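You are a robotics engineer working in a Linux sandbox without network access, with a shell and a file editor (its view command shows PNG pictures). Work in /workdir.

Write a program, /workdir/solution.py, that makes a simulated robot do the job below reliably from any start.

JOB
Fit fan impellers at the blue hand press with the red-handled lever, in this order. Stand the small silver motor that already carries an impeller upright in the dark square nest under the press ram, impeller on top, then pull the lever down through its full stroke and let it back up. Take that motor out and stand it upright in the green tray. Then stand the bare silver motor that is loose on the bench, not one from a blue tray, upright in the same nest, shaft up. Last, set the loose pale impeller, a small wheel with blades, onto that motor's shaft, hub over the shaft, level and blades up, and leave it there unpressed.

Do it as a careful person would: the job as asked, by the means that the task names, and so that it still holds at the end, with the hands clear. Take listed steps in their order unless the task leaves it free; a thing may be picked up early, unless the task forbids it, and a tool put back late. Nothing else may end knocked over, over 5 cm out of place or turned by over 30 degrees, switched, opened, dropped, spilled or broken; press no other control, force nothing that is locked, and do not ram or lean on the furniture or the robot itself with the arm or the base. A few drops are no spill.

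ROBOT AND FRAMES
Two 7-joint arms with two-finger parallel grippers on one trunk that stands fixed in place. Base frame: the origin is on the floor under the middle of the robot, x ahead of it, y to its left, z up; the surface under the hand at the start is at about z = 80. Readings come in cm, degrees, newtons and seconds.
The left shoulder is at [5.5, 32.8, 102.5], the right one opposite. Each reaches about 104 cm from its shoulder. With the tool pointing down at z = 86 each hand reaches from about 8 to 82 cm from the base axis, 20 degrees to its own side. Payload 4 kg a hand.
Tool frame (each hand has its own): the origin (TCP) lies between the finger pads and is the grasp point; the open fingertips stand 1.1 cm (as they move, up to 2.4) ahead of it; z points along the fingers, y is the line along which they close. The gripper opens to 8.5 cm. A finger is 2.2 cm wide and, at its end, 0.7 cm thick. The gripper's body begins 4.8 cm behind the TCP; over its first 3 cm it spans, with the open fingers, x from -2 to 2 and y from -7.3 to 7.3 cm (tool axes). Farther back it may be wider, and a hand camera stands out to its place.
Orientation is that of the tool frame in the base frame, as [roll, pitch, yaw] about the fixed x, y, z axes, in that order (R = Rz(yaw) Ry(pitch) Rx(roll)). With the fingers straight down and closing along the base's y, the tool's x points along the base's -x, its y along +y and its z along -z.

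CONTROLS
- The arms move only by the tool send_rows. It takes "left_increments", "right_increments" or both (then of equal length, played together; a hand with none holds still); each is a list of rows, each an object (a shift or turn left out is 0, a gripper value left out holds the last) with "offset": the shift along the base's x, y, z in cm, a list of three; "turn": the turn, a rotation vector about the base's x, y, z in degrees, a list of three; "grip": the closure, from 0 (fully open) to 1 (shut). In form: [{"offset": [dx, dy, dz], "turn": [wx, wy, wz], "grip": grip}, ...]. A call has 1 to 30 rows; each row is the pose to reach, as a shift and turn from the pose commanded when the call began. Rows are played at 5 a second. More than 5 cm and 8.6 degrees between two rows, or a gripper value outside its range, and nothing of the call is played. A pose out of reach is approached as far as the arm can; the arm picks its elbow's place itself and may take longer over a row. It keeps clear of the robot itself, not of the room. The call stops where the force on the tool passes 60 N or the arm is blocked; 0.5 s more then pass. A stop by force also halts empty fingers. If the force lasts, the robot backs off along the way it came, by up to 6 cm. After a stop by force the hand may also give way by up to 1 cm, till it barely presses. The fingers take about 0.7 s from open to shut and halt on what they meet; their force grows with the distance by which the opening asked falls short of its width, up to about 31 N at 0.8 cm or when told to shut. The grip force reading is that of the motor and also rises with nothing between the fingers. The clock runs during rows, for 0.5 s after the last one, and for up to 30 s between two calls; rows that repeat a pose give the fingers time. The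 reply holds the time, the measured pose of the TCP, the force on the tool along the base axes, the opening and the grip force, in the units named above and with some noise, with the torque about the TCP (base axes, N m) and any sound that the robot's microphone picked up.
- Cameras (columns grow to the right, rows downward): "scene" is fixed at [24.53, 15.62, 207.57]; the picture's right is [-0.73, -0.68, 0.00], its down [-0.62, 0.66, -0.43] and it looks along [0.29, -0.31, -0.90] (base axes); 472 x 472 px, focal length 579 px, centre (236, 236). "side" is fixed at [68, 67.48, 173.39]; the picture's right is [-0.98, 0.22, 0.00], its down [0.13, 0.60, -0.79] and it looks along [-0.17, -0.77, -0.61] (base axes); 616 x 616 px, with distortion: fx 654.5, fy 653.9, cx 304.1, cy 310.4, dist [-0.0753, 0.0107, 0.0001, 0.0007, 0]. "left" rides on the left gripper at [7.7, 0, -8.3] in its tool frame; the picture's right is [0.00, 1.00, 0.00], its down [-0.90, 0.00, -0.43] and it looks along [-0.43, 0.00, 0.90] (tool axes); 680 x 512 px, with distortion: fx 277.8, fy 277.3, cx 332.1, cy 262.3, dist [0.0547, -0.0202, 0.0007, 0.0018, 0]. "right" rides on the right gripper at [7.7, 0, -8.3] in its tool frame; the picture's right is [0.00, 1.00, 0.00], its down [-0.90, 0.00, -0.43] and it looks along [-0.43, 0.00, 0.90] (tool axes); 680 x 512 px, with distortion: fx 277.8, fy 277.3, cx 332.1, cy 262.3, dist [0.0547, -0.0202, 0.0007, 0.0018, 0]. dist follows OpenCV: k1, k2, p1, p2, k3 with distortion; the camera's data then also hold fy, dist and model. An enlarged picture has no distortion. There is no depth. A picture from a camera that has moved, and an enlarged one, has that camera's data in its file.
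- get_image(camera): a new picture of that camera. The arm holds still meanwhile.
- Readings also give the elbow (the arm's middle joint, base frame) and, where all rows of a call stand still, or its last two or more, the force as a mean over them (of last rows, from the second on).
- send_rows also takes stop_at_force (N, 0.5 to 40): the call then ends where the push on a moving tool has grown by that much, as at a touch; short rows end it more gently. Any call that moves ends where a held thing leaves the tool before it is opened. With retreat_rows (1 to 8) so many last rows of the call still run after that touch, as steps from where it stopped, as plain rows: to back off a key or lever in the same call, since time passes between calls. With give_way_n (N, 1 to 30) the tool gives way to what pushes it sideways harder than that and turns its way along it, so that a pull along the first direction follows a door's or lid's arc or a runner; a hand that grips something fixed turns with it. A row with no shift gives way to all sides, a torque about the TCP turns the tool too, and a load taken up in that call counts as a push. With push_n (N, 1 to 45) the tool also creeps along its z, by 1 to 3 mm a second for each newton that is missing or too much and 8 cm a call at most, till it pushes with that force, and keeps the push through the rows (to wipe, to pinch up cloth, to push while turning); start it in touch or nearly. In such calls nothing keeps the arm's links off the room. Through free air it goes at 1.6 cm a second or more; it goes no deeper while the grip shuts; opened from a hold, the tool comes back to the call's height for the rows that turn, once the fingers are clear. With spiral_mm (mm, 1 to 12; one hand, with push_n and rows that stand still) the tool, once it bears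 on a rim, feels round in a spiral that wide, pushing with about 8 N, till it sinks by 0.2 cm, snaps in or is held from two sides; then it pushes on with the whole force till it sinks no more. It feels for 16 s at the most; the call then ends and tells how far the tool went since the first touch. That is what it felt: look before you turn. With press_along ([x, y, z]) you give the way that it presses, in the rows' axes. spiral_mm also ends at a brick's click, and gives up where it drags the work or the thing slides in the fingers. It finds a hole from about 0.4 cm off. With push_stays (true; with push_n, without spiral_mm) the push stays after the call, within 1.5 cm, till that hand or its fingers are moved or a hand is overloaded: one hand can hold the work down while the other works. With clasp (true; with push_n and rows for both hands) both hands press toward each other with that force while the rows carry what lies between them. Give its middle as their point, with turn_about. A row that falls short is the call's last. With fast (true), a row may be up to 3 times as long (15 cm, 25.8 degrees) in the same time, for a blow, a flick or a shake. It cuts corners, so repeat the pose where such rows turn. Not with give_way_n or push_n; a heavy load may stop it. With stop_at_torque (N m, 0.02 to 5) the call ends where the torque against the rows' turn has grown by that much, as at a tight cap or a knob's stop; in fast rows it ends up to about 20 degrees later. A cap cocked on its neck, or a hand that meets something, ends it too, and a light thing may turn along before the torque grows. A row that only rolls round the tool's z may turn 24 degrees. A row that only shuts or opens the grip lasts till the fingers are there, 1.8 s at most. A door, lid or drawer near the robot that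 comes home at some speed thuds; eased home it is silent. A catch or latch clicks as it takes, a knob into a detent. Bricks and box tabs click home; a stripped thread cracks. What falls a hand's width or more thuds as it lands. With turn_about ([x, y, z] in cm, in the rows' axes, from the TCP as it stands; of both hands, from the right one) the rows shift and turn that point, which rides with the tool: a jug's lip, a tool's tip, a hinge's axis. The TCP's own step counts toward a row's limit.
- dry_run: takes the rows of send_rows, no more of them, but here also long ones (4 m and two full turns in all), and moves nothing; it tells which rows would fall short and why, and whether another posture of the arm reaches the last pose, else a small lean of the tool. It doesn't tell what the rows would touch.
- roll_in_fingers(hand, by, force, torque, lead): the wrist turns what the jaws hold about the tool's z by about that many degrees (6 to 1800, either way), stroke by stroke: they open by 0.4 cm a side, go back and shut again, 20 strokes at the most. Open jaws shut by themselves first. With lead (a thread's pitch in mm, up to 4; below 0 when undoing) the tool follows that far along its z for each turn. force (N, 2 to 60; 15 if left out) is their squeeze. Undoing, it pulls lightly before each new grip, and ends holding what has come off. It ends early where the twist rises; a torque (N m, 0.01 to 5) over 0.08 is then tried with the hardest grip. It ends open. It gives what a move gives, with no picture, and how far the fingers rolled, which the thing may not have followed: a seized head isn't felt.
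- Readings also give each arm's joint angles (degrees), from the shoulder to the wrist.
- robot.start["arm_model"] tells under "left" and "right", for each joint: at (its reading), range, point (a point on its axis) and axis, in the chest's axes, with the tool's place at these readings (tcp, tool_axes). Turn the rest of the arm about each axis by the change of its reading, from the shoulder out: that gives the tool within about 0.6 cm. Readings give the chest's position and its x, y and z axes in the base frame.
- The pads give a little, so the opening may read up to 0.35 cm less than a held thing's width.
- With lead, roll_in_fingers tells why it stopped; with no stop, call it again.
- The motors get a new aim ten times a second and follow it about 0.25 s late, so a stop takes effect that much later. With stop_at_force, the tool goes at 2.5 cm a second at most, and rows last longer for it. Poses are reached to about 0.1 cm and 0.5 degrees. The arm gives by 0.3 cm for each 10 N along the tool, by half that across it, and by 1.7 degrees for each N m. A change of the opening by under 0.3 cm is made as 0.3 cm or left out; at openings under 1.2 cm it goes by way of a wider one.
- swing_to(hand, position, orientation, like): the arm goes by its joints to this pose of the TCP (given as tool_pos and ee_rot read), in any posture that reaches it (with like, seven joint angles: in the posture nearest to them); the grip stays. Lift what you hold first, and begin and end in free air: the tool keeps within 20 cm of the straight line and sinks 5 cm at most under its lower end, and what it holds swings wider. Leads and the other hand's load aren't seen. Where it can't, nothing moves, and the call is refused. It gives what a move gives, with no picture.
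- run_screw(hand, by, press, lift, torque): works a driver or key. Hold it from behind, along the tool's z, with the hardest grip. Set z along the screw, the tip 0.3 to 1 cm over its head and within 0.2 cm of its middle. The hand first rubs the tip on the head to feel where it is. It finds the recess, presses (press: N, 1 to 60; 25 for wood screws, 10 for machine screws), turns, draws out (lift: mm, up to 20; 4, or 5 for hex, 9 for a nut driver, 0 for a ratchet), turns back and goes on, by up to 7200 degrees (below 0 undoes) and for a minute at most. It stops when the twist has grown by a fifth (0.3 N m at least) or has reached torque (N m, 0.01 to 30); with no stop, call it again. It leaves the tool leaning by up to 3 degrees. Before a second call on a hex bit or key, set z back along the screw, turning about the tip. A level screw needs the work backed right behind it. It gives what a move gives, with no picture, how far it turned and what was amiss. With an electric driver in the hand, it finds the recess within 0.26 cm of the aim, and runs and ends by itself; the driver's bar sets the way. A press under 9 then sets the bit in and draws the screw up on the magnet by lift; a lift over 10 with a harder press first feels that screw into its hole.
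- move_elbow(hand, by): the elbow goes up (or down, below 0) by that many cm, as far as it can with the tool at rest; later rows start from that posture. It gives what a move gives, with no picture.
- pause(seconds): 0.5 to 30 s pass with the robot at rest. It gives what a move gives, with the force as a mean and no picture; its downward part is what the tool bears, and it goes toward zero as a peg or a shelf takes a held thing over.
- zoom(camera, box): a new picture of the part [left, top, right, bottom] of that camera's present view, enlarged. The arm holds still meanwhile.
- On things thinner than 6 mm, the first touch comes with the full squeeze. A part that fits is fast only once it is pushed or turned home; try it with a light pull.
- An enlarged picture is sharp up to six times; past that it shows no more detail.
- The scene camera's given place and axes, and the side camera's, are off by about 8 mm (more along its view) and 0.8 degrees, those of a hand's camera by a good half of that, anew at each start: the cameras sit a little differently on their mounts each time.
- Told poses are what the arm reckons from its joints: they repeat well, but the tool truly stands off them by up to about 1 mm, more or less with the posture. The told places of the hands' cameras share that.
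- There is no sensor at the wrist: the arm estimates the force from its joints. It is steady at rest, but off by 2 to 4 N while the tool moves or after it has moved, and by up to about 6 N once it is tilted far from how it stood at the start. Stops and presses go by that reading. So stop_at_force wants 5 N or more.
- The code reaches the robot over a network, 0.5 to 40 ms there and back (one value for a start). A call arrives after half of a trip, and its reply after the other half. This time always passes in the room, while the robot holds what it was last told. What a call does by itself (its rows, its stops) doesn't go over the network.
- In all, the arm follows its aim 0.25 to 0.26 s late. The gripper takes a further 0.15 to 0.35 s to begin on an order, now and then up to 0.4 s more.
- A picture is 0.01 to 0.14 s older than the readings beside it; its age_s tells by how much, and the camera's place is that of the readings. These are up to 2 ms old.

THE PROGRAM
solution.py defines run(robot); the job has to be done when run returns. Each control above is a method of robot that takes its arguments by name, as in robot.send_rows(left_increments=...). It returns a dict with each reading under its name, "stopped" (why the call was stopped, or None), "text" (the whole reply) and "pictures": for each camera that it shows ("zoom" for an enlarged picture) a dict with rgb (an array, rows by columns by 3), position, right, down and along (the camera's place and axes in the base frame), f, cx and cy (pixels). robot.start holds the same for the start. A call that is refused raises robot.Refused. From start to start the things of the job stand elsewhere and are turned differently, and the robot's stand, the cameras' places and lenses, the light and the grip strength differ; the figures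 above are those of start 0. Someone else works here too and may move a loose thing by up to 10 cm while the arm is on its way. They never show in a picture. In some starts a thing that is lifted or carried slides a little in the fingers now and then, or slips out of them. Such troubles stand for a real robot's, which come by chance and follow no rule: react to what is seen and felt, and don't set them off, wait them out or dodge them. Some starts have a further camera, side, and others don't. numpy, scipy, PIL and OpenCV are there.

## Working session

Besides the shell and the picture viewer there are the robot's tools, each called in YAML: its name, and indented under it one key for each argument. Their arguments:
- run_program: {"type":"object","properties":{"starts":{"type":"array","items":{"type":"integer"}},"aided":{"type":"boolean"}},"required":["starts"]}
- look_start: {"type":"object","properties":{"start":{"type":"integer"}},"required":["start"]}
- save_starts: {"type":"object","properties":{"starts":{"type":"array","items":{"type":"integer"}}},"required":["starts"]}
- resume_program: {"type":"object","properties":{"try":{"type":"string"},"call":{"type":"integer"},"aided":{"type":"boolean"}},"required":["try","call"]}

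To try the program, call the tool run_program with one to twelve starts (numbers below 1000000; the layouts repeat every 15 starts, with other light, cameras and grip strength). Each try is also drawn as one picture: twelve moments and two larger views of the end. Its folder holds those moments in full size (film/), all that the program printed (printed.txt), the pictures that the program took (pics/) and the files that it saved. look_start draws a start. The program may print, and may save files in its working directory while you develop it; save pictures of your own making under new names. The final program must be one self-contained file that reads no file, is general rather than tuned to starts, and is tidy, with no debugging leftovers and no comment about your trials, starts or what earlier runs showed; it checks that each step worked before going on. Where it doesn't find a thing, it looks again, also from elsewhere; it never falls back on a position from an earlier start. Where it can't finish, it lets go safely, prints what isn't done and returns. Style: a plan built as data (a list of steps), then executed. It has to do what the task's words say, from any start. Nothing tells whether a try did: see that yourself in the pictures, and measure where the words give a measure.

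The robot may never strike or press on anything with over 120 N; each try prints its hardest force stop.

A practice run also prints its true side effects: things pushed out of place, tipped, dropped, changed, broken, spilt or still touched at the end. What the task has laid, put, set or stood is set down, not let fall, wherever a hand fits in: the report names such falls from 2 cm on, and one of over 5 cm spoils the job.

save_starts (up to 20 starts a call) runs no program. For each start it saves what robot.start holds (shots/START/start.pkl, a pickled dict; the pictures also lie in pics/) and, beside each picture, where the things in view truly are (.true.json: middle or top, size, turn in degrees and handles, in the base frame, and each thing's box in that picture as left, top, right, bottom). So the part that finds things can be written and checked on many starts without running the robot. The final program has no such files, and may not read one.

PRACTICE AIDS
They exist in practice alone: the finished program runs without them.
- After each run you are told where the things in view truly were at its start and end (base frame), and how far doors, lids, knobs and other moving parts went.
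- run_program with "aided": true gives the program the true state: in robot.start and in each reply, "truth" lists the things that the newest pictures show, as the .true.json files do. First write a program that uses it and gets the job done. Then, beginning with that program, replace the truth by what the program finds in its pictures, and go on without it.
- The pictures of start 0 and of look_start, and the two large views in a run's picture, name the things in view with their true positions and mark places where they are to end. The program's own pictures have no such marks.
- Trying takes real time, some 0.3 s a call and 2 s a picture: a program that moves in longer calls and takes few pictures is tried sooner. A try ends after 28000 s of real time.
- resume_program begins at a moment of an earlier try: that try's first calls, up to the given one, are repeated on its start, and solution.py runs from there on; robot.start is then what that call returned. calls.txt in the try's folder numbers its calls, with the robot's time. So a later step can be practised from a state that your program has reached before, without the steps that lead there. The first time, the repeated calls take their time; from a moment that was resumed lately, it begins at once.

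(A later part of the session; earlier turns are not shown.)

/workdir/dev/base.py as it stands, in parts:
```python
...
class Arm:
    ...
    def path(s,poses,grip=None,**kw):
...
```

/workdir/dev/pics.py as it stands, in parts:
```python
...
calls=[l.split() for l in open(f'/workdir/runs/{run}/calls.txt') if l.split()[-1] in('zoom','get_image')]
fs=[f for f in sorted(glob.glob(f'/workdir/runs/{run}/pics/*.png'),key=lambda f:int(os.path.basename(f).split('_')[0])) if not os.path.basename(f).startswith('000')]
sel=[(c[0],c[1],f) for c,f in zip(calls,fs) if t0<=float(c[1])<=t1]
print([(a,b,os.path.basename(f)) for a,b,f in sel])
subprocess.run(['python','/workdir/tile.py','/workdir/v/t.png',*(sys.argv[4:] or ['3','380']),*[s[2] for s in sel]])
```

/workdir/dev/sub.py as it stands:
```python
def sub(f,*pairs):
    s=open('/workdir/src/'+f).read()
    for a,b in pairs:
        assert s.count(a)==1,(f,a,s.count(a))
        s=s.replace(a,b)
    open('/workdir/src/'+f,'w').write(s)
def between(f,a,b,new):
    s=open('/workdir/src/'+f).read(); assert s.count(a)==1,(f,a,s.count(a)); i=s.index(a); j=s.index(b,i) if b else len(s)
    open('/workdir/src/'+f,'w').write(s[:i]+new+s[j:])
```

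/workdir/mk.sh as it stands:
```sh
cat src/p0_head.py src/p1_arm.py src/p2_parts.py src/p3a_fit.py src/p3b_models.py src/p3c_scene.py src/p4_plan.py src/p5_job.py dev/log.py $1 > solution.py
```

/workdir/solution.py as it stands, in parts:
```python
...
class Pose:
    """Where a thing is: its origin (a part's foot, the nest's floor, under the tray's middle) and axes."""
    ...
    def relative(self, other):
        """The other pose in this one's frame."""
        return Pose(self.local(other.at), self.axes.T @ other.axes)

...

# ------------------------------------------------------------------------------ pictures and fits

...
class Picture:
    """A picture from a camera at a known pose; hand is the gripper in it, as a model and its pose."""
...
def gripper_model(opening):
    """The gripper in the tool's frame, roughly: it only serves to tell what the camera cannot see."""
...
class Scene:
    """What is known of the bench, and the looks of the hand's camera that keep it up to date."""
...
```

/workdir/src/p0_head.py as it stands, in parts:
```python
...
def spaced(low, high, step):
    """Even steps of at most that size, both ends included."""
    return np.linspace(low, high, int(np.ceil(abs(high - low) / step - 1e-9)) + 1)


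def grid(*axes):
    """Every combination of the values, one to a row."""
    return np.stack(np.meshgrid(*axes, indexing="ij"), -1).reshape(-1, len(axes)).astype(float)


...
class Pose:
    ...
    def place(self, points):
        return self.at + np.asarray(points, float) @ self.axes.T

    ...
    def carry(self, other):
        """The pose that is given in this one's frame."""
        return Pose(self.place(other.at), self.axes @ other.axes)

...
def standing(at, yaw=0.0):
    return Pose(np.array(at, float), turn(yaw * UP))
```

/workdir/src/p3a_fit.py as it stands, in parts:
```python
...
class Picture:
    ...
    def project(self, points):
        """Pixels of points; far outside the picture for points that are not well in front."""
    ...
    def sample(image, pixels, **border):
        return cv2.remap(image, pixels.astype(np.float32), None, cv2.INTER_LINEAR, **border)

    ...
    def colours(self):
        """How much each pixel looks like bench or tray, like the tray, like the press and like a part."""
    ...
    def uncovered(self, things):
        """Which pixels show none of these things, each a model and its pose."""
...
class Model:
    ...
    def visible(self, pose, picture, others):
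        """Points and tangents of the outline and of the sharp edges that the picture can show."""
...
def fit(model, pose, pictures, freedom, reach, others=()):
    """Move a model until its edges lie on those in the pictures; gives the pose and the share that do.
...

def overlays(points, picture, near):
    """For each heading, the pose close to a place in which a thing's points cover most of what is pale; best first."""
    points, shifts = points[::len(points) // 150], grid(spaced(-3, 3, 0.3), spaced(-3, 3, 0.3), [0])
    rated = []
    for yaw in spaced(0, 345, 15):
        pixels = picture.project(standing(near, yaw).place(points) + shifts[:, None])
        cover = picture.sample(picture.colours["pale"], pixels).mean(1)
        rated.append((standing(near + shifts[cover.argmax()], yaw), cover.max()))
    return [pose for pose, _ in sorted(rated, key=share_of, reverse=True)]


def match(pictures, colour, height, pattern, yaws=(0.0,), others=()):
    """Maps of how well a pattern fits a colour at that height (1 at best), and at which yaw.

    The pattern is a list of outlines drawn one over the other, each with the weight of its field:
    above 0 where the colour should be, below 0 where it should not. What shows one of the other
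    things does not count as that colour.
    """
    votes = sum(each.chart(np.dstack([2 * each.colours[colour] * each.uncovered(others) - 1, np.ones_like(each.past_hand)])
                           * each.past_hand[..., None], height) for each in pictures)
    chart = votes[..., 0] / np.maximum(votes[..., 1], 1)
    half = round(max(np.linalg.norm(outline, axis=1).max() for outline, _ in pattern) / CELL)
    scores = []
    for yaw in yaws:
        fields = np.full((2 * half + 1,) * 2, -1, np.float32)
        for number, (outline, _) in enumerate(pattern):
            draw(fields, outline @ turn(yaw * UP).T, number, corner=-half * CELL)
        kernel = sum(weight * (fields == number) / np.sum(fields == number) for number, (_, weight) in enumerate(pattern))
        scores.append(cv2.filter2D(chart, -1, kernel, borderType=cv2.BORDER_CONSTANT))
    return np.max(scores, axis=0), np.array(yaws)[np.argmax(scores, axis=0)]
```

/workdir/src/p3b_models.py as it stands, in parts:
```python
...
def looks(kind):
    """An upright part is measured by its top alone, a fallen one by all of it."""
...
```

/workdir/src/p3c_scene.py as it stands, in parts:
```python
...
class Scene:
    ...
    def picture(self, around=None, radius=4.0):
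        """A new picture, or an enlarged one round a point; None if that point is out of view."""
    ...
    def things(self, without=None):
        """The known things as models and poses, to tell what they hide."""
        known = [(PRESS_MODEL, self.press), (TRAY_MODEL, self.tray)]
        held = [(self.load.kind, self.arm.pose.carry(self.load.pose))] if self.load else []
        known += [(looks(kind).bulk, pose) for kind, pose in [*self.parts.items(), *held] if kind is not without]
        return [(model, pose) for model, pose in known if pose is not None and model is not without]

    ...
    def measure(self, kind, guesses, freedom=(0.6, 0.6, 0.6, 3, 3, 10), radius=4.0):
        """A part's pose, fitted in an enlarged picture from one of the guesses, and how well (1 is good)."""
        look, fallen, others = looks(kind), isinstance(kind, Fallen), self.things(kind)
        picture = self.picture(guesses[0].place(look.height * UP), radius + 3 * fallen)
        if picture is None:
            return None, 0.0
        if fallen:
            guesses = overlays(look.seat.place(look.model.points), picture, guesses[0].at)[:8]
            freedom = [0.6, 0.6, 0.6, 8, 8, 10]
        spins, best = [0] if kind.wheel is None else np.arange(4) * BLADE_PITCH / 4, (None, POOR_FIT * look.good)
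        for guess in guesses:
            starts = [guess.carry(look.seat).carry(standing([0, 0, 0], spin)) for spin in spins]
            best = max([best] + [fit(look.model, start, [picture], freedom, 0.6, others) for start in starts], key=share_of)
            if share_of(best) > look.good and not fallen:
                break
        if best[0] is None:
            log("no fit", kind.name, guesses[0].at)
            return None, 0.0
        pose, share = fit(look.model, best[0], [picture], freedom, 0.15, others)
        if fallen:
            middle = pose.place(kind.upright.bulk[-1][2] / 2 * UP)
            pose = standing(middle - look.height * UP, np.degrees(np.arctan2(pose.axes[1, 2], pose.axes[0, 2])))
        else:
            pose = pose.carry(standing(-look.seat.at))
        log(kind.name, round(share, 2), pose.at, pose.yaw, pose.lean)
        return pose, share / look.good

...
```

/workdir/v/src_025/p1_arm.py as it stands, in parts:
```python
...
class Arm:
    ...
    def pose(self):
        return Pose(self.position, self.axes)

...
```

```bash
cd /workdir; sed -n '/DONE look/,$p' runs/026_start61/log.txt | grep -v "lever\|tray check" | head -120 | cut -c1-130
```

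```text
33 DONE look over the bench
57 motor with the loose impeller 0.70 [65.62 19.38 80.03] 18.04 0.18
57    snapped motor with the loose impeller [65.61 19.40 80.03]
63 TAKEN motor with the loose impeller 70 2.70 2.76
71 MISHAP motor with the loose impeller [61.80 25.97 86.44 -50.11]
71 at [61.80 25.97 86.44 -50.11] 2.72
74 motor with the loose impeller 0.72 [58.43 23.54 80.47] 34.40 19.61
77 motor with the loose impeller 0.71 [58.88 22.98 80.92] 34.53 19.84
77   off [0.08 0.01 0.89]
80   touch [0.01 -0.02 0.49] [-2.00 0.70 -2.90]
84 LETGO
93 motor with the loose impeller 0.69 [58.68 23.01 80.05] -29.70 0.18
93    snapped motor with the loose impeller [58.68 23.02 80.03]
99 TAKEN motor with the loose impeller 70 2.70 2.68
104 motor with the loose impeller 0.77 [67.93 8.09 85.99] 27.63 0.25
107 motor with the loose impeller 0.77 [67.90 8.12 84.31] 60.31 0.18
107   off [-0.04 0.06 0.48]
109   touch [0.03 -0.08 0.01] [-1.30 -1.20 -2.90]
109 LETGO
118 motor with the loose impeller 0.70 [67.99 7.97 83.84] -5.13 0.10
118    snapped motor with the loose impeller [67.99 7.97 83.83]
118 DONE stand the motor that carries an impeller in the nest
119 motor with the loose impeller 0.70 [67.99 7.97 83.84] -5.13 0.09
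119 wheel height 0.01
142 >> heard: thud
167 motor with the loose impeller 0.71 [67.97 7.97 83.31] -5.12 0.01
167 wheel height -0.53
172 pressed motor 0.75 [67.99 7.97 83.82] -5.17 0.09
172    snapped pressed motor [67.99 7.97 83.84]
178 TAKEN pressed motor 70 5.00 5.16
188 MISHAP pressed motor [57.78 -7.09 90.20 -39.54]
188 at [57.78 -7.09 90.20 -39.54] 0.00
188 LETGO
193 candidate pressed motor 0.97 [59.00 -7.75 80.14]
194 pressed motor 0.69 [58.98 -7.78 80.08] 29.68 0.15
194    snapped pressed motor [58.97 -7.79 80.04]
212 pressed motor 0.72 [58.92 -7.79 80.05] 29.65 0.16
212    snapped pressed motor [58.92 -7.78 80.04]
218 TAKEN pressed motor 70 5.00 5.12
224 pressed motor 0.76 [42.85 -15.14 84.51] 5.53 0.45
227 pressed motor 0.75 [42.83 -15.11 80.97] 5.54 0.45
227   off [-0.03 -0.02 0.54]
230   touch [0.04 -0.09 0.01] [-1.30 -1.00 -1.30]
230 LETGO
236 pressed motor 0.70 [42.95 -15.17 80.44] -27.11 0.22
236    snapped pressed motor [42.95 -15.15 80.44]
236 DONE stand that motor in the green tray
243 bare motor 0.65 [51.52 6.08 79.91] -4.15 0.99
243    snapped bare motor [51.48 6.19 80.04]
248 TAKEN bare motor 70 2.75 2.72
257 MISHAP bare motor [52.84 8.12 88.00 -38.09]
257 at [52.84 8.12 88.00 -38.09] 0.00
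257 LETGO
262 candidate fallen bare motor 0.91 [56.75 5.75 80.14]
263 fallen bare motor 0.44 [56.94 5.49 79.75] 144.37 0.00
263    snapped fallen bare motor [56.87 5.54 80.04]
282 fallen bare motor 0.44 [58.14 4.69 79.98] -35.48 0.00
282 candidate fallen bare motor 0.70 [65.50 -32.50 80.14]
284 no fit fallen bare motor [66.40 -30.10 80.14]
284 candidate fallen bare motor 0.68 [93.50 0.25 80.14]
285 no fit fallen bare motor [95.90 -1.55 80.14]
285 candidate fallen bare motor 0.67 [86.00 -20.25 80.14]
287 no fit fallen bare motor [83.60 -20.85 80.14]
287    snapped fallen bare motor [58.12 4.70 80.04]
289 fallen bare motor 0.40 [58.14 4.69 79.98] -35.51 0.00
289 candidate fallen bare motor 0.76 [86.00 -20.00 80.14]
291 no fit fallen bare motor [83.90 -20.90 80.14]
291 candidate fallen bare motor 0.70 [65.50 -32.50 80.14]
292 no fit fallen bare motor [66.10 -29.80 80.14]
292 candidate fallen bare motor 0.68 [93.50 0.25 80.14]
294 no fit fallen bare motor [96.50 -1.55 80.14]
294    snapped fallen bare motor [58.12 4.70 80.04]
300 TAKEN fallen bare motor 66 2.17 2.76
306   off [-0.01 -0.06 0.49]
308   touch [0.02 -0.01 0.01] [-0.40 -0.50 -2.10]
308 LETGO
314 fallen bare motor 0.48 [54.82 14.75 79.95] -76.81 0.00
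314 candidate fallen bare motor 0.83 [51.75 -63.00 80.14]
316 no fit fallen bare motor [51.75 -66.00 80.14]
316 candidate fallen bare motor 0.79 [51.25 -45.50 80.14]
318 no fit fallen bare motor [51.85 -43.40 80.14]
318 candidate fallen bare motor 0.75 [93.50 -9.75 80.14]
319 no fit fallen bare motor [96.50 -12.75 80.14]
319    snapped fallen bare motor [54.81 14.78 80.04]
339 fallen bare motor 0.37 [54.45 16.25 79.51] 103.97 0.00
339 candidate fallen bare motor 0.97 [54.25 17.00 80.14]
341 fallen bare motor 0.40 [54.23 16.95 79.27] 101.95 0.00
341 candidate fallen bare motor 0.66 [74.25 29.25 80.14]
342 no fit fallen bare motor [75.75 32.25 80.14]
342    snapped fallen bare motor [54.41 16.24 80.04]
356 fallen bare motor 0.61 [54.80 14.78 80.01] -76.60 0.00
356    snapped fallen bare motor [54.80 14.81 80.04]
369 fallen bare motor 0.37 [54.45 16.29 79.48] 104.25 0.00
369 candidate fallen bare motor 0.97 [54.25 17.00 80.14]
371 fallen bare motor 0.35 [54.39 16.44 79.32] 105.26 0.00
371 candidate fallen bare motor 0.65 [74.75 28.50 80.14]
372 no fit fallen bare motor [76.25 31.50 80.14]
372    snapped fallen bare motor [54.57 15.80 80.04]
386 fallen bare motor 0.62 [54.82 14.77 80.00] -76.51 0.00
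386    snapped fallen bare motor [54.81 14.80 80.04]
399 fallen bare motor 0.34 [54.37 16.45 79.29] 105.99 0.00
399 candidate fallen bare motor 0.98 [54.25 17.00 80.14]
401 fallen bare motor 0.38 [54.47 16.18 79.56] 104.87 0.00
401 candidate fallen bare motor 0.65 [74.50 28.50 80.14]
402 no fit fallen bare motor [75.70 31.50 80.14]
402    snapped fallen bare motor [54.57 15.76 80.04]
416 fallen bare motor 0.62 [54.79 14.77 79.99] -76.44 0.00
416    snapped fallen bare motor [54.78 14.81 80.04]
416 at [54.62 15.40 89.73 104.76] 4.60
432 fallen bare motor 0.40 [54.49 16.59 79.15] 102.29 0.00
432 candidate fallen bare motor 0.97 [54.25 17.00 80.14]
433 fallen bare motor 0.34 [54.36 16.56 79.18] 105.60 0.00
433 candidate fallen bare motor 0.66 [74.50 28.25 80.14]
434 no fit fallen bare motor [75.70 31.25 80.14]
434    snapped fallen bare motor [54.49 16.59 79.15]
448 fallen bare motor 0.58 [54.83 14.57 79.82] -76.83 0.00
448    snapped fallen bare motor [54.78 14.79 80.04]
462 fallen bare motor 0.40 [54.50 16.70 79.08] 101.70 0.00
462 candidate fallen bare motor 0.98 [54.25 17.00 80.14]
464 no fit fallen bare motor [54.25 16.10 80.14]
```

```bash
cd /workdir; sed -n '/DONE look/,$p' runs/026_start63/log.txt | grep -v "lever" | head -120 | cut -c1-150
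```

```text
30 DONE look over the bench
55 motor with the loose impeller 0.70 [51.60 8.85 80.07] -13.64 0.18
55    snapped motor with the loose impeller [51.62 8.85 80.00]
60 TAKEN motor with the loose impeller 70 2.70 2.72
67 MISHAP motor with the loose impeller [47.47 5.84 86.38 23.27]
67 at [47.47 5.84 86.38 23.27] 2.69
70 motor with the loose impeller 0.74 [52.49 8.51 80.51] -15.71 19.64
74 motor with the loose impeller 0.73 [53.50 8.73 80.98] 18.55 19.62
74   off [0.03 -0.11 0.98]
76   touch [0.06 0.05 0.53] [-0.50 1.20 -0.60]
80 LETGO
89 motor with the loose impeller 0.70 [53.45 8.61 80.08] 22.54 0.10
89    snapped motor with the loose impeller [53.47 8.61 80.00]
95 TAKEN motor with the loose impeller 70 2.70 2.72
99 motor with the loose impeller 0.77 [67.96 8.06 85.97] 22.49 0.33
102 motor with the loose impeller 0.76 [67.95 8.07 84.33] 22.56 0.29
102   off [-0.02 0.02 0.53]
104   touch [0.02 -0.03 0.07] [0.10 1.10 -0.90]
104 LETGO
113 motor with the loose impeller 0.74 [68.01 8.02 83.87] 22.52 0.13
113    snapped motor with the loose impeller [68.03 8.02 83.80]
113 DONE stand the motor that carries an impeller in the nest
114 motor with the loose impeller 0.74 [68.03 8.02 83.86] 22.50 0.15
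114 wheel height 0.06
138 >> heard: thud
160 motor with the loose impeller 0.74 [68.01 8.02 83.39] 22.51 0.13
160 wheel height -0.48
165 pressed motor 0.75 [68.02 8.02 83.86] 22.53 0.06
165    snapped pressed motor [68.02 8.02 83.86]
171 TAKEN pressed motor 70 5.00 5.08
181 MISHAP pressed motor [55.67 -11.70 90.23 -25.61]
181 at [55.67 -11.70 90.23 -25.61] 0.00
181 LETGO
188 candidate fallen pressed motor 0.84 [53.75 -12.00 80.16]
189 fallen pressed motor 0.37 [52.46 -12.19 79.22] -176.87 0.00
189 candidate fallen pressed motor 0.70 [64.50 -29.25 80.16]
192 no fit fallen pressed motor [66.00 -26.85 80.16]
192 candidate fallen pressed motor 0.65 [64.50 -18.25 80.16]
196 no fit fallen pressed motor [66.90 -20.65 80.16]
196    snapped fallen pressed motor [52.46 -12.19 79.22]
211 fallen pressed motor 0.66 [52.65 -12.15 80.04] -176.32 0.00
211    snapped fallen pressed motor [52.63 -12.15 80.06]
211 tray check 0.54 0.32 27
217 fallen pressed motor 0.65 [52.63 -12.13 80.01] -176.30 0.00
217    snapped fallen pressed motor [52.60 -12.14 80.06]
225 TAKEN fallen pressed motor -10 3.37 2.69
235 pressed motor 0.78 [34.83 0.06 80.33] -124.56 13.43
237 pressed motor 0.77 [34.42 -0.24 80.85] -91.53 13.51
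237   off [-0.04 -0.05 0.79]
240   touch [0.05 -0.00 0.28] [-3.50 -1.80 5.40]
244 LETGO
250 pressed motor 0.71 [34.54 -0.12 80.07] -124.16 0.12
250    snapped pressed motor [34.55 -0.12 80.06]
278 pressed motor 0.68 [34.53 -0.12 80.06] -124.22 0.10
278    snapped pressed motor [34.53 -0.11 80.06]
278 tray check 0.51 0.05 86
284 TAKEN pressed motor 70 5.00 5.03
287 STOP stopped in row 11 (left hand): the held thing left the tool; the commanded pose is now the measured one 1 [40.06 -10.14 89.62] 3.28
287 at [40.06 -10.14 89.62 -116.14] 3.28
287 LETGO
292 candidate fallen pressed motor 0.83 [34.50 -10.75 80.16]
293 no fit fallen pressed motor [33.90 -8.95 80.16]
293 candidate fallen pressed motor 0.66 [51.25 -68.75 80.16]
296 no fit fallen pressed motor [50.65 -71.75 80.16]
317 candidate fallen pressed motor 0.87 [34.75 -10.75 80.16]
318 no fit fallen pressed motor [33.55 -9.25 80.16]
318 candidate fallen pressed motor 0.73 [81.00 -18.75 80.16]
322 no fit fallen pressed motor [78.00 -20.85 80.16]
322 candidate fallen pressed motor 0.64 [64.25 -18.25 80.16]
325 no fit fallen pressed motor [66.65 -20.35 80.16]
331 candidate pressed motor 0.66 [76.25 28.75 80.16]
332 no fit pressed motor [76.25 28.75 80.16]
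332 candidate fallen pressed motor 0.83 [77.50 29.25 80.16]
334 no fit fallen pressed motor [78.70 31.35 80.16]
334 candidate fallen pressed motor 0.79 [35.25 -10.00 80.16]
337 no fit fallen pressed motor [34.35 -10.00 80.16]
337 candidate fallen pressed motor 0.69 [64.75 -29.75 80.16]
340 no fit fallen pressed motor [66.25 -27.95 80.16]
346 candidate fallen pressed motor 0.91 [33.25 -11.25 80.16]
348 fallen pressed motor 0.54 [34.58 -10.64 80.12] -146.05 0.00
348    snapped fallen pressed motor [34.57 -10.63 80.06]
348 tray 0.83 0.61 [39.87 -24.60 80.06] 43.65
366 fallen pressed motor 0.67 [34.55 -10.63 80.03] -146.32 0.00
366    snapped fallen pressed motor [34.54 -10.64 80.06]
366 tray check 0.33 0.16 37
374 TAKEN fallen pressed motor -10 3.37 0.00
374 at [35.35 -10.12 83.43 -146.48] 0.00
374 LETGO
379 candidate pressed motor 0.64 [37.00 -6.75 80.16]
380 no fit pressed motor [37.00 -6.75 80.16]
380 candidate fallen pressed motor 0.89 [38.50 -4.25 80.16]
381 no fit fallen pressed motor [40.60 -4.55 80.16]
401 candidate fallen pressed motor 0.98 [39.00 -5.00 80.16]
403 no fit fallen pressed motor [37.80 -3.50 80.16]
403 candidate fallen pressed motor 0.68 [78.75 -18.75 80.16]
406 no fit fallen pressed motor [75.75 -20.55 80.16]
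406 candidate fallen pressed motor 0.66 [64.25 -18.25 80.16]
409 no fit fallen pressed motor [66.95 -20.35 80.16]
415 candidate pressed motor 0.67 [76.25 28.75 80.16]
416 no fit pressed motor [76.25 28.75 80.16]
416 candidate fallen pressed motor 0.98 [39.50 -4.50 80.16]
418 fallen pressed motor 0.55 [39.14 -4.81 80.09] -136.10 0.00
418    snapped fallen pressed motor [39.14 -4.82 80.06]
423 tray 0.82 0.60 [39.88 -24.58 80.06] 43.71
428 >> left hand out of reach, approached as far as the arm can: row 12 (row 12: joint 3, 5 at its end (1 is at the shoulder); short by 1.1 cm and 5.0
428 at [43.74 -12.28 101.94 -28.53] 8.48
432 >> left hand out of reach, approached as far as the arm can: row 3 (row 3: joint 3, 5 at its end (1 is at the shoulder); short by 2.0 cm and 6.0 d
432 at [40.16 -10.36 101.95 -27.95] 8.48
436 >> left hand out of reach, approached as far as the arm can: row 3 (row 3: joint 3, 5 at its end (1 is at the shoulder); short by 1.0 cm and 3.0 d
436 at [38.23 -8.25 101.88 -30.31] 8.48
441 >> left hand out of reach, approached as far as the arm can: row 3 (row 3: joint 3, 5 at its end (1 is at the shoulder); short by 1.4 cm and 4.0 d
441 at [35.89 -6.33 101.89 -31.35] 8.48
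445 >> left hand out of reach, approached as far as the arm can: row 3 (row 3: joint 3, 5 at its end (1 is at the shoulder); short by 1.1 cm and 3.0 d
445 at [34.27 -4.58 101.80 -33.03] 8.48
```

```bash
cd /workdir; cat > dev/shots.py <<'E'
import sys,glob,json,os,pickle
sys.path.insert(0,'/workdir')
import numpy as np, cv2
import solution as S
def shots(run):
    f=open(f'/workdir/runs/{run}/shots.pkl','rb'); out=[]
    while True:
        try: out.append(pickle.load(f))
        except EOFError: break
    fs=[f for f in sorted(glob.glob(f'/workdir/runs/{run}/pics/*.png'),key=lambda f:int(os.path.basename(f).split('_')[0])) if not os.path.basename(f).startswith('000')]
    fs=fs[len(fs)-len(out):]
    for s,f in zip(out,fs): s['file']=f
    return out
KINDS={k.name:k for k in (S.FITTED,S.PRESSED,S.BARE,S.WHEEL,*S.FALLEN)}
def load(s):
    d=json.load(open(s['file'].replace('.png','.json'))); d['rgb']=cv2.imread(s['file'])[...,::-1]
    tool=S.Pose(*s['tool'])
    pic=S.Picture(d,S.Pose(*s['camera']),[(S.gripper_model(s['opening']),tool)])
    class A: side='left'; pose=tool
    class R: start={'pictures':{'left':None}}
    sc=S.Scene(R,A); sc.press=s['press'] and S.Pose(*s['press']); sc.tray=s['tray'] and S.Pose(*s['tray'])
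    sc.parts={KINDS[k]:S.Pose(*v) for k,v in s['parts'].items()}
    sc.mounting=tool.relative(pic.camera); sc.picture=lambda *a,**k:pic
    return pic,sc,d
def tiles(images,cols,H,out='/workdir/v/t.png'):
    ims=[cv2.resize(i,(H,H)) for i in images]
    while len(ims)%cols: ims.append(np.zeros_like(ims[0]))
    cv2.imwrite(out,np.vstack([np.hstack(ims[i:i+cols]) for i in range(0,len(ims),cols)]))
def label(im,text):
    im=np.ascontiguousarray(im); cv2.putText(im,text,(6,28),cv2.FONT_HERSHEY_SIMPLEX,0.9*im.shape[0]/512,(0,255,255),2); return im
E
python - <<'E'
import sys; sys.path.insert(0,'dev')
from shots import *
ims=[]
for run,ts in (('026_start61',(263,282,314,339,356)),('026_start63',(189,211,293,318,337,348,366,381,403,418))):
    ss=shots(run)
    for t in ts:
        s=min((s for s in ss if s['args']),key=lambda s:abs(s['time']-t)); ims.append(label(cv2.imread(s['file']),f"{run[-2:]} {t}"))
tiles(ims,5,280)
E
```

```text
(no output)
```

View /workdir/v/t.png

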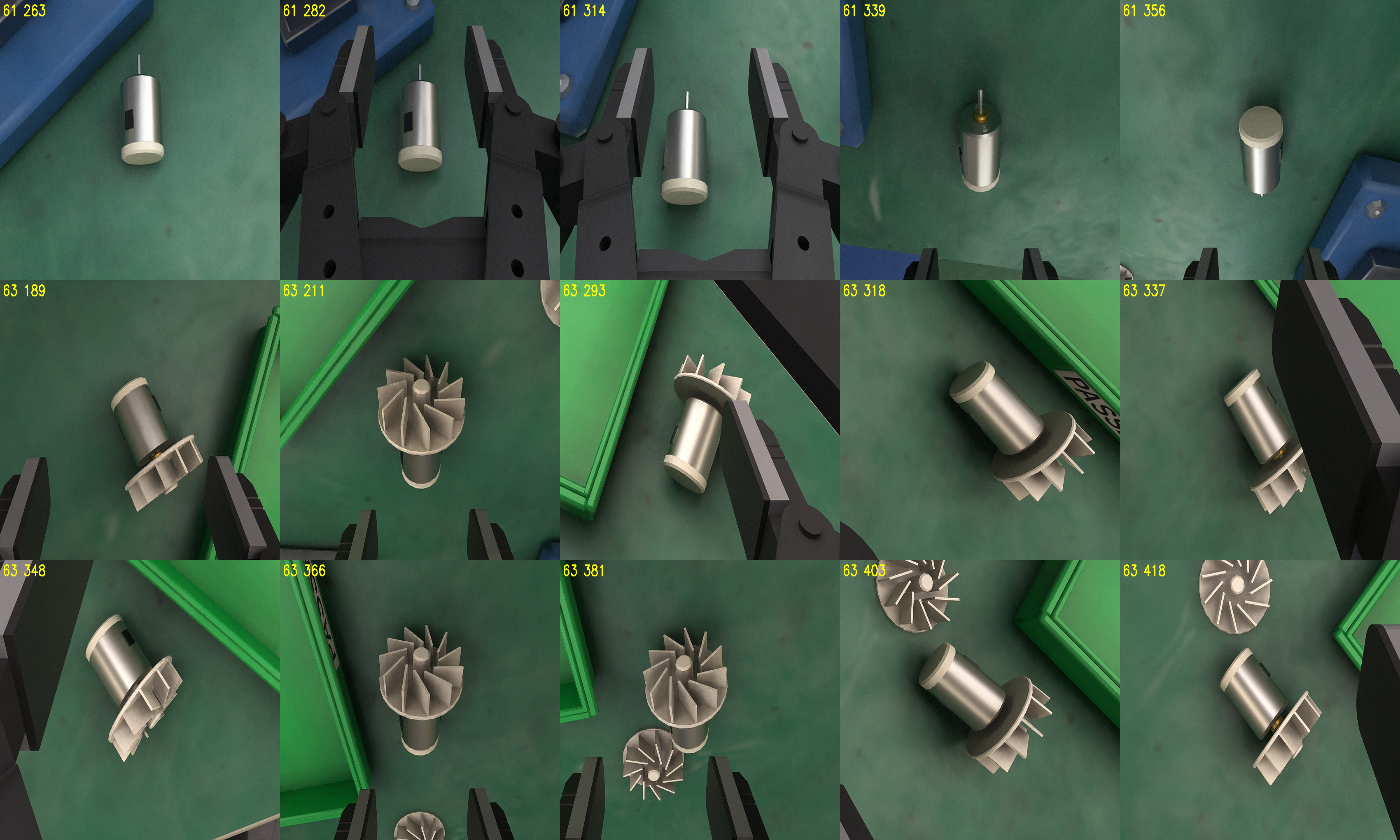

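```bash
cd /workdir; cat > dev/fallen_eval.py <<'E'
import sys,time; sys.path.insert(0,'/workdir/dev')
from shots import *
def cases():
    for run,kind,ts in (('026_start61','fallen bare motor',(263,282,289,314,339,341,356)),('026_start63','fallen pressed motor',(189,211,293,318,337,348,366,381,403,418))):
        ss=shots(run)
        for t in ts:
            s=min((s for s in ss if s['args']),key=lambda s:abs(s['time']-t))
            yield f"{run[-2:]} {t}",KINDS[kind],s
def overlay(pic,d,kind,pose,sc):
    im=d['rgb'][...,::-1].copy()
    if pose is not None:
        look=S.looks(kind); pts,_=look.model.visible(pose.carry(look.seat),pic,[])
        for u,v in pic.project(pts): cv2.circle(im,(int(u),int(v)),1,(0,0,255),-1)
    return im
if __name__=='__main__':
    ims=[]
    for name,kind,s in cases():
        pic,sc,d=load(s); at=s['args'][0]-S.looks(kind).height*S.UP
        t0=time.time(); pose,r=sc.measure(kind,[S.standing(at)])
        print(name,round(r*S.looks(kind).good,2),pose and pose.at.round(2),pose and round(pose.yaw),round(time.time()-t0,1))
        ims.append(label(overlay(pic,d,kind,pose,sc),name))
    tiles(ims,6,240)
E
python - <<'E'
import sys; sys.path.insert(0,'dev')
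from sub import *
between('p3a_fit.py','def overlays(','def match(','''def overlays(points, picture, near, others):
    """For each heading, the pose close to a place in which a thing's points best cover what stands out
    from the bench, the press and the other things; best first."""
    strange = np.clip(1 - picture.colours["green"] - picture.colours["blue"], 0, 1) * picture.uncovered(others)
    strange = 0.6 + (strange - 0.6) * picture.past_hand
    points, shifts = points[::len(points) // 150], grid(spaced(-3, 3, 0.25), spaced(-3, 3, 0.25), [0])
    rated = []
    for yaw in spaced(0, 350, 10):
        cover = picture.sample(strange, picture.project(standing(near, yaw).place(points) + shifts[:, None])).mean(1)
        rated.append((standing(near + shifts[cover.argmax()], yaw), cover.max()))
    return [pose for pose, _ in sorted(rated, key=share_of, reverse=True)]


''')
sub('p3c_scene.py',('picture, guesses[0].at)[:8]','picture, guesses[0].at, others)[:8]'))
E
sh mk.sh; python dev/fallen_eval.py
```

```text
61 263 0.44 [56.94  5.49 79.75] 144 0.4
61 282 0.44 [56.95  5.51 79.77] 145 0.4
61 289 0.43 [58.13  4.69 79.99] -35 0.4
61 314 0.48 [54.48 16.16 79.8 ] 103 0.4
61 339 0.0 None None 0.4
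61 341 0.0 None None 0.4
61 356 0.61 [54.8  14.78 80.01] -77 0.4
63 189 0.49 [ 52.66 -12.11  80.06] -176 1.9
63 211 0.65 [ 52.65 -12.15  80.04] -176 2.0
63 293 0.0 None None 1.7
63 318 0.46 [ 34.68 -10.22  80.31] -148 2.0
63 337 0.33 [ 35.28 -10.58  81.67] -149 1.8
63 348 0.54 [ 34.58 -10.64  80.12] -146 2.1
63 366 0.67 [ 34.55 -10.63  80.03] -146 2.1
63 381 0.68 [39.07 -4.93 80.05] -136 1.9
63 403 0.44 [39.1  -4.52 80.34] -137 1.8
63 418 0.54 [39.14 -4.81 80.09] -136 1.8
```

```bash
cd /workdir; python - <<'E'
import sys; sys.path.insert(0,'dev')
from fallen_eval import *
ims=[]
for name,kind,s in cases():
    if name in('61 314','61 339','61 356','63 318','63 293','63 403'):
        pic,sc,d=load(s); look=S.looks(kind)
        g={'61':S.standing([54.8,14.78,80.02],-77),'63':S.standing([34.55,-10.63,80.04],-146)}[name[:2]]
        if name=='63 403': g=S.standing([39.1,-4.85,80.05],-136)
        res=[S.fit(look.model,g.carry(look.seat).carry(S.standing([0,0,0],sp)),[pic],[.6,.6,.6,8,8,10],.3,sc.things(kind)) for sp in np.arange(4)*8.2]
        pose,share=max(res,key=S.share_of); print(name,[round(r[1],2) for r in res],pose.at.round(2))
        im=d['rgb'][...,::-1].copy(); pts,_=look.model.visible(pose,pic,[]); px=pic.project(pts)
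        c=px.mean(0).astype(int); r=int(np.ptp(px,axis=0).max()*.62)
        big=cv2.resize(im[max(c[1]-r,0):c[1]+r,max(c[0]-r,0):c[0]+r],(460,460),interpolation=cv2.INTER_CUBIC)
        for u,v in (px-(c-r)+.5)*460/(2*r): cv2.circle(big,(int(u),int(v)),1,(0,0,255),-1)
        ims.append(label(big,name))
tiles(ims,3,460)
E
```

```text
61 314 [np.float64(0.48), np.float64(0.47), np.float64(0.47), np.float64(0.44)] [54.22 17.33 81.19]
61 339 [np.float64(0.52), np.float64(0.5), np.float64(0.52), np.float64(0.51)] [54.21 17.24 81.41]
61 356 [np.float64(0.57), np.float64(0.57), np.float64(0.58), np.float64(0.57)] [54.25 17.16 81.13]
63 293 [np.float64(0.36), np.float64(0.41), np.float64(0.44), np.float64(0.44)] [37.02 -8.95 81.43]
63 318 [np.float64(0.42), np.float64(0.37), np.float64(0.46), np.float64(0.46)] [37.02 -8.76 81.56]
63 403 [np.float64(0.41), np.float64(0.4), np.float64(0.43), np.float64(0.44)] [41.13 -2.65 81.6 ]
```

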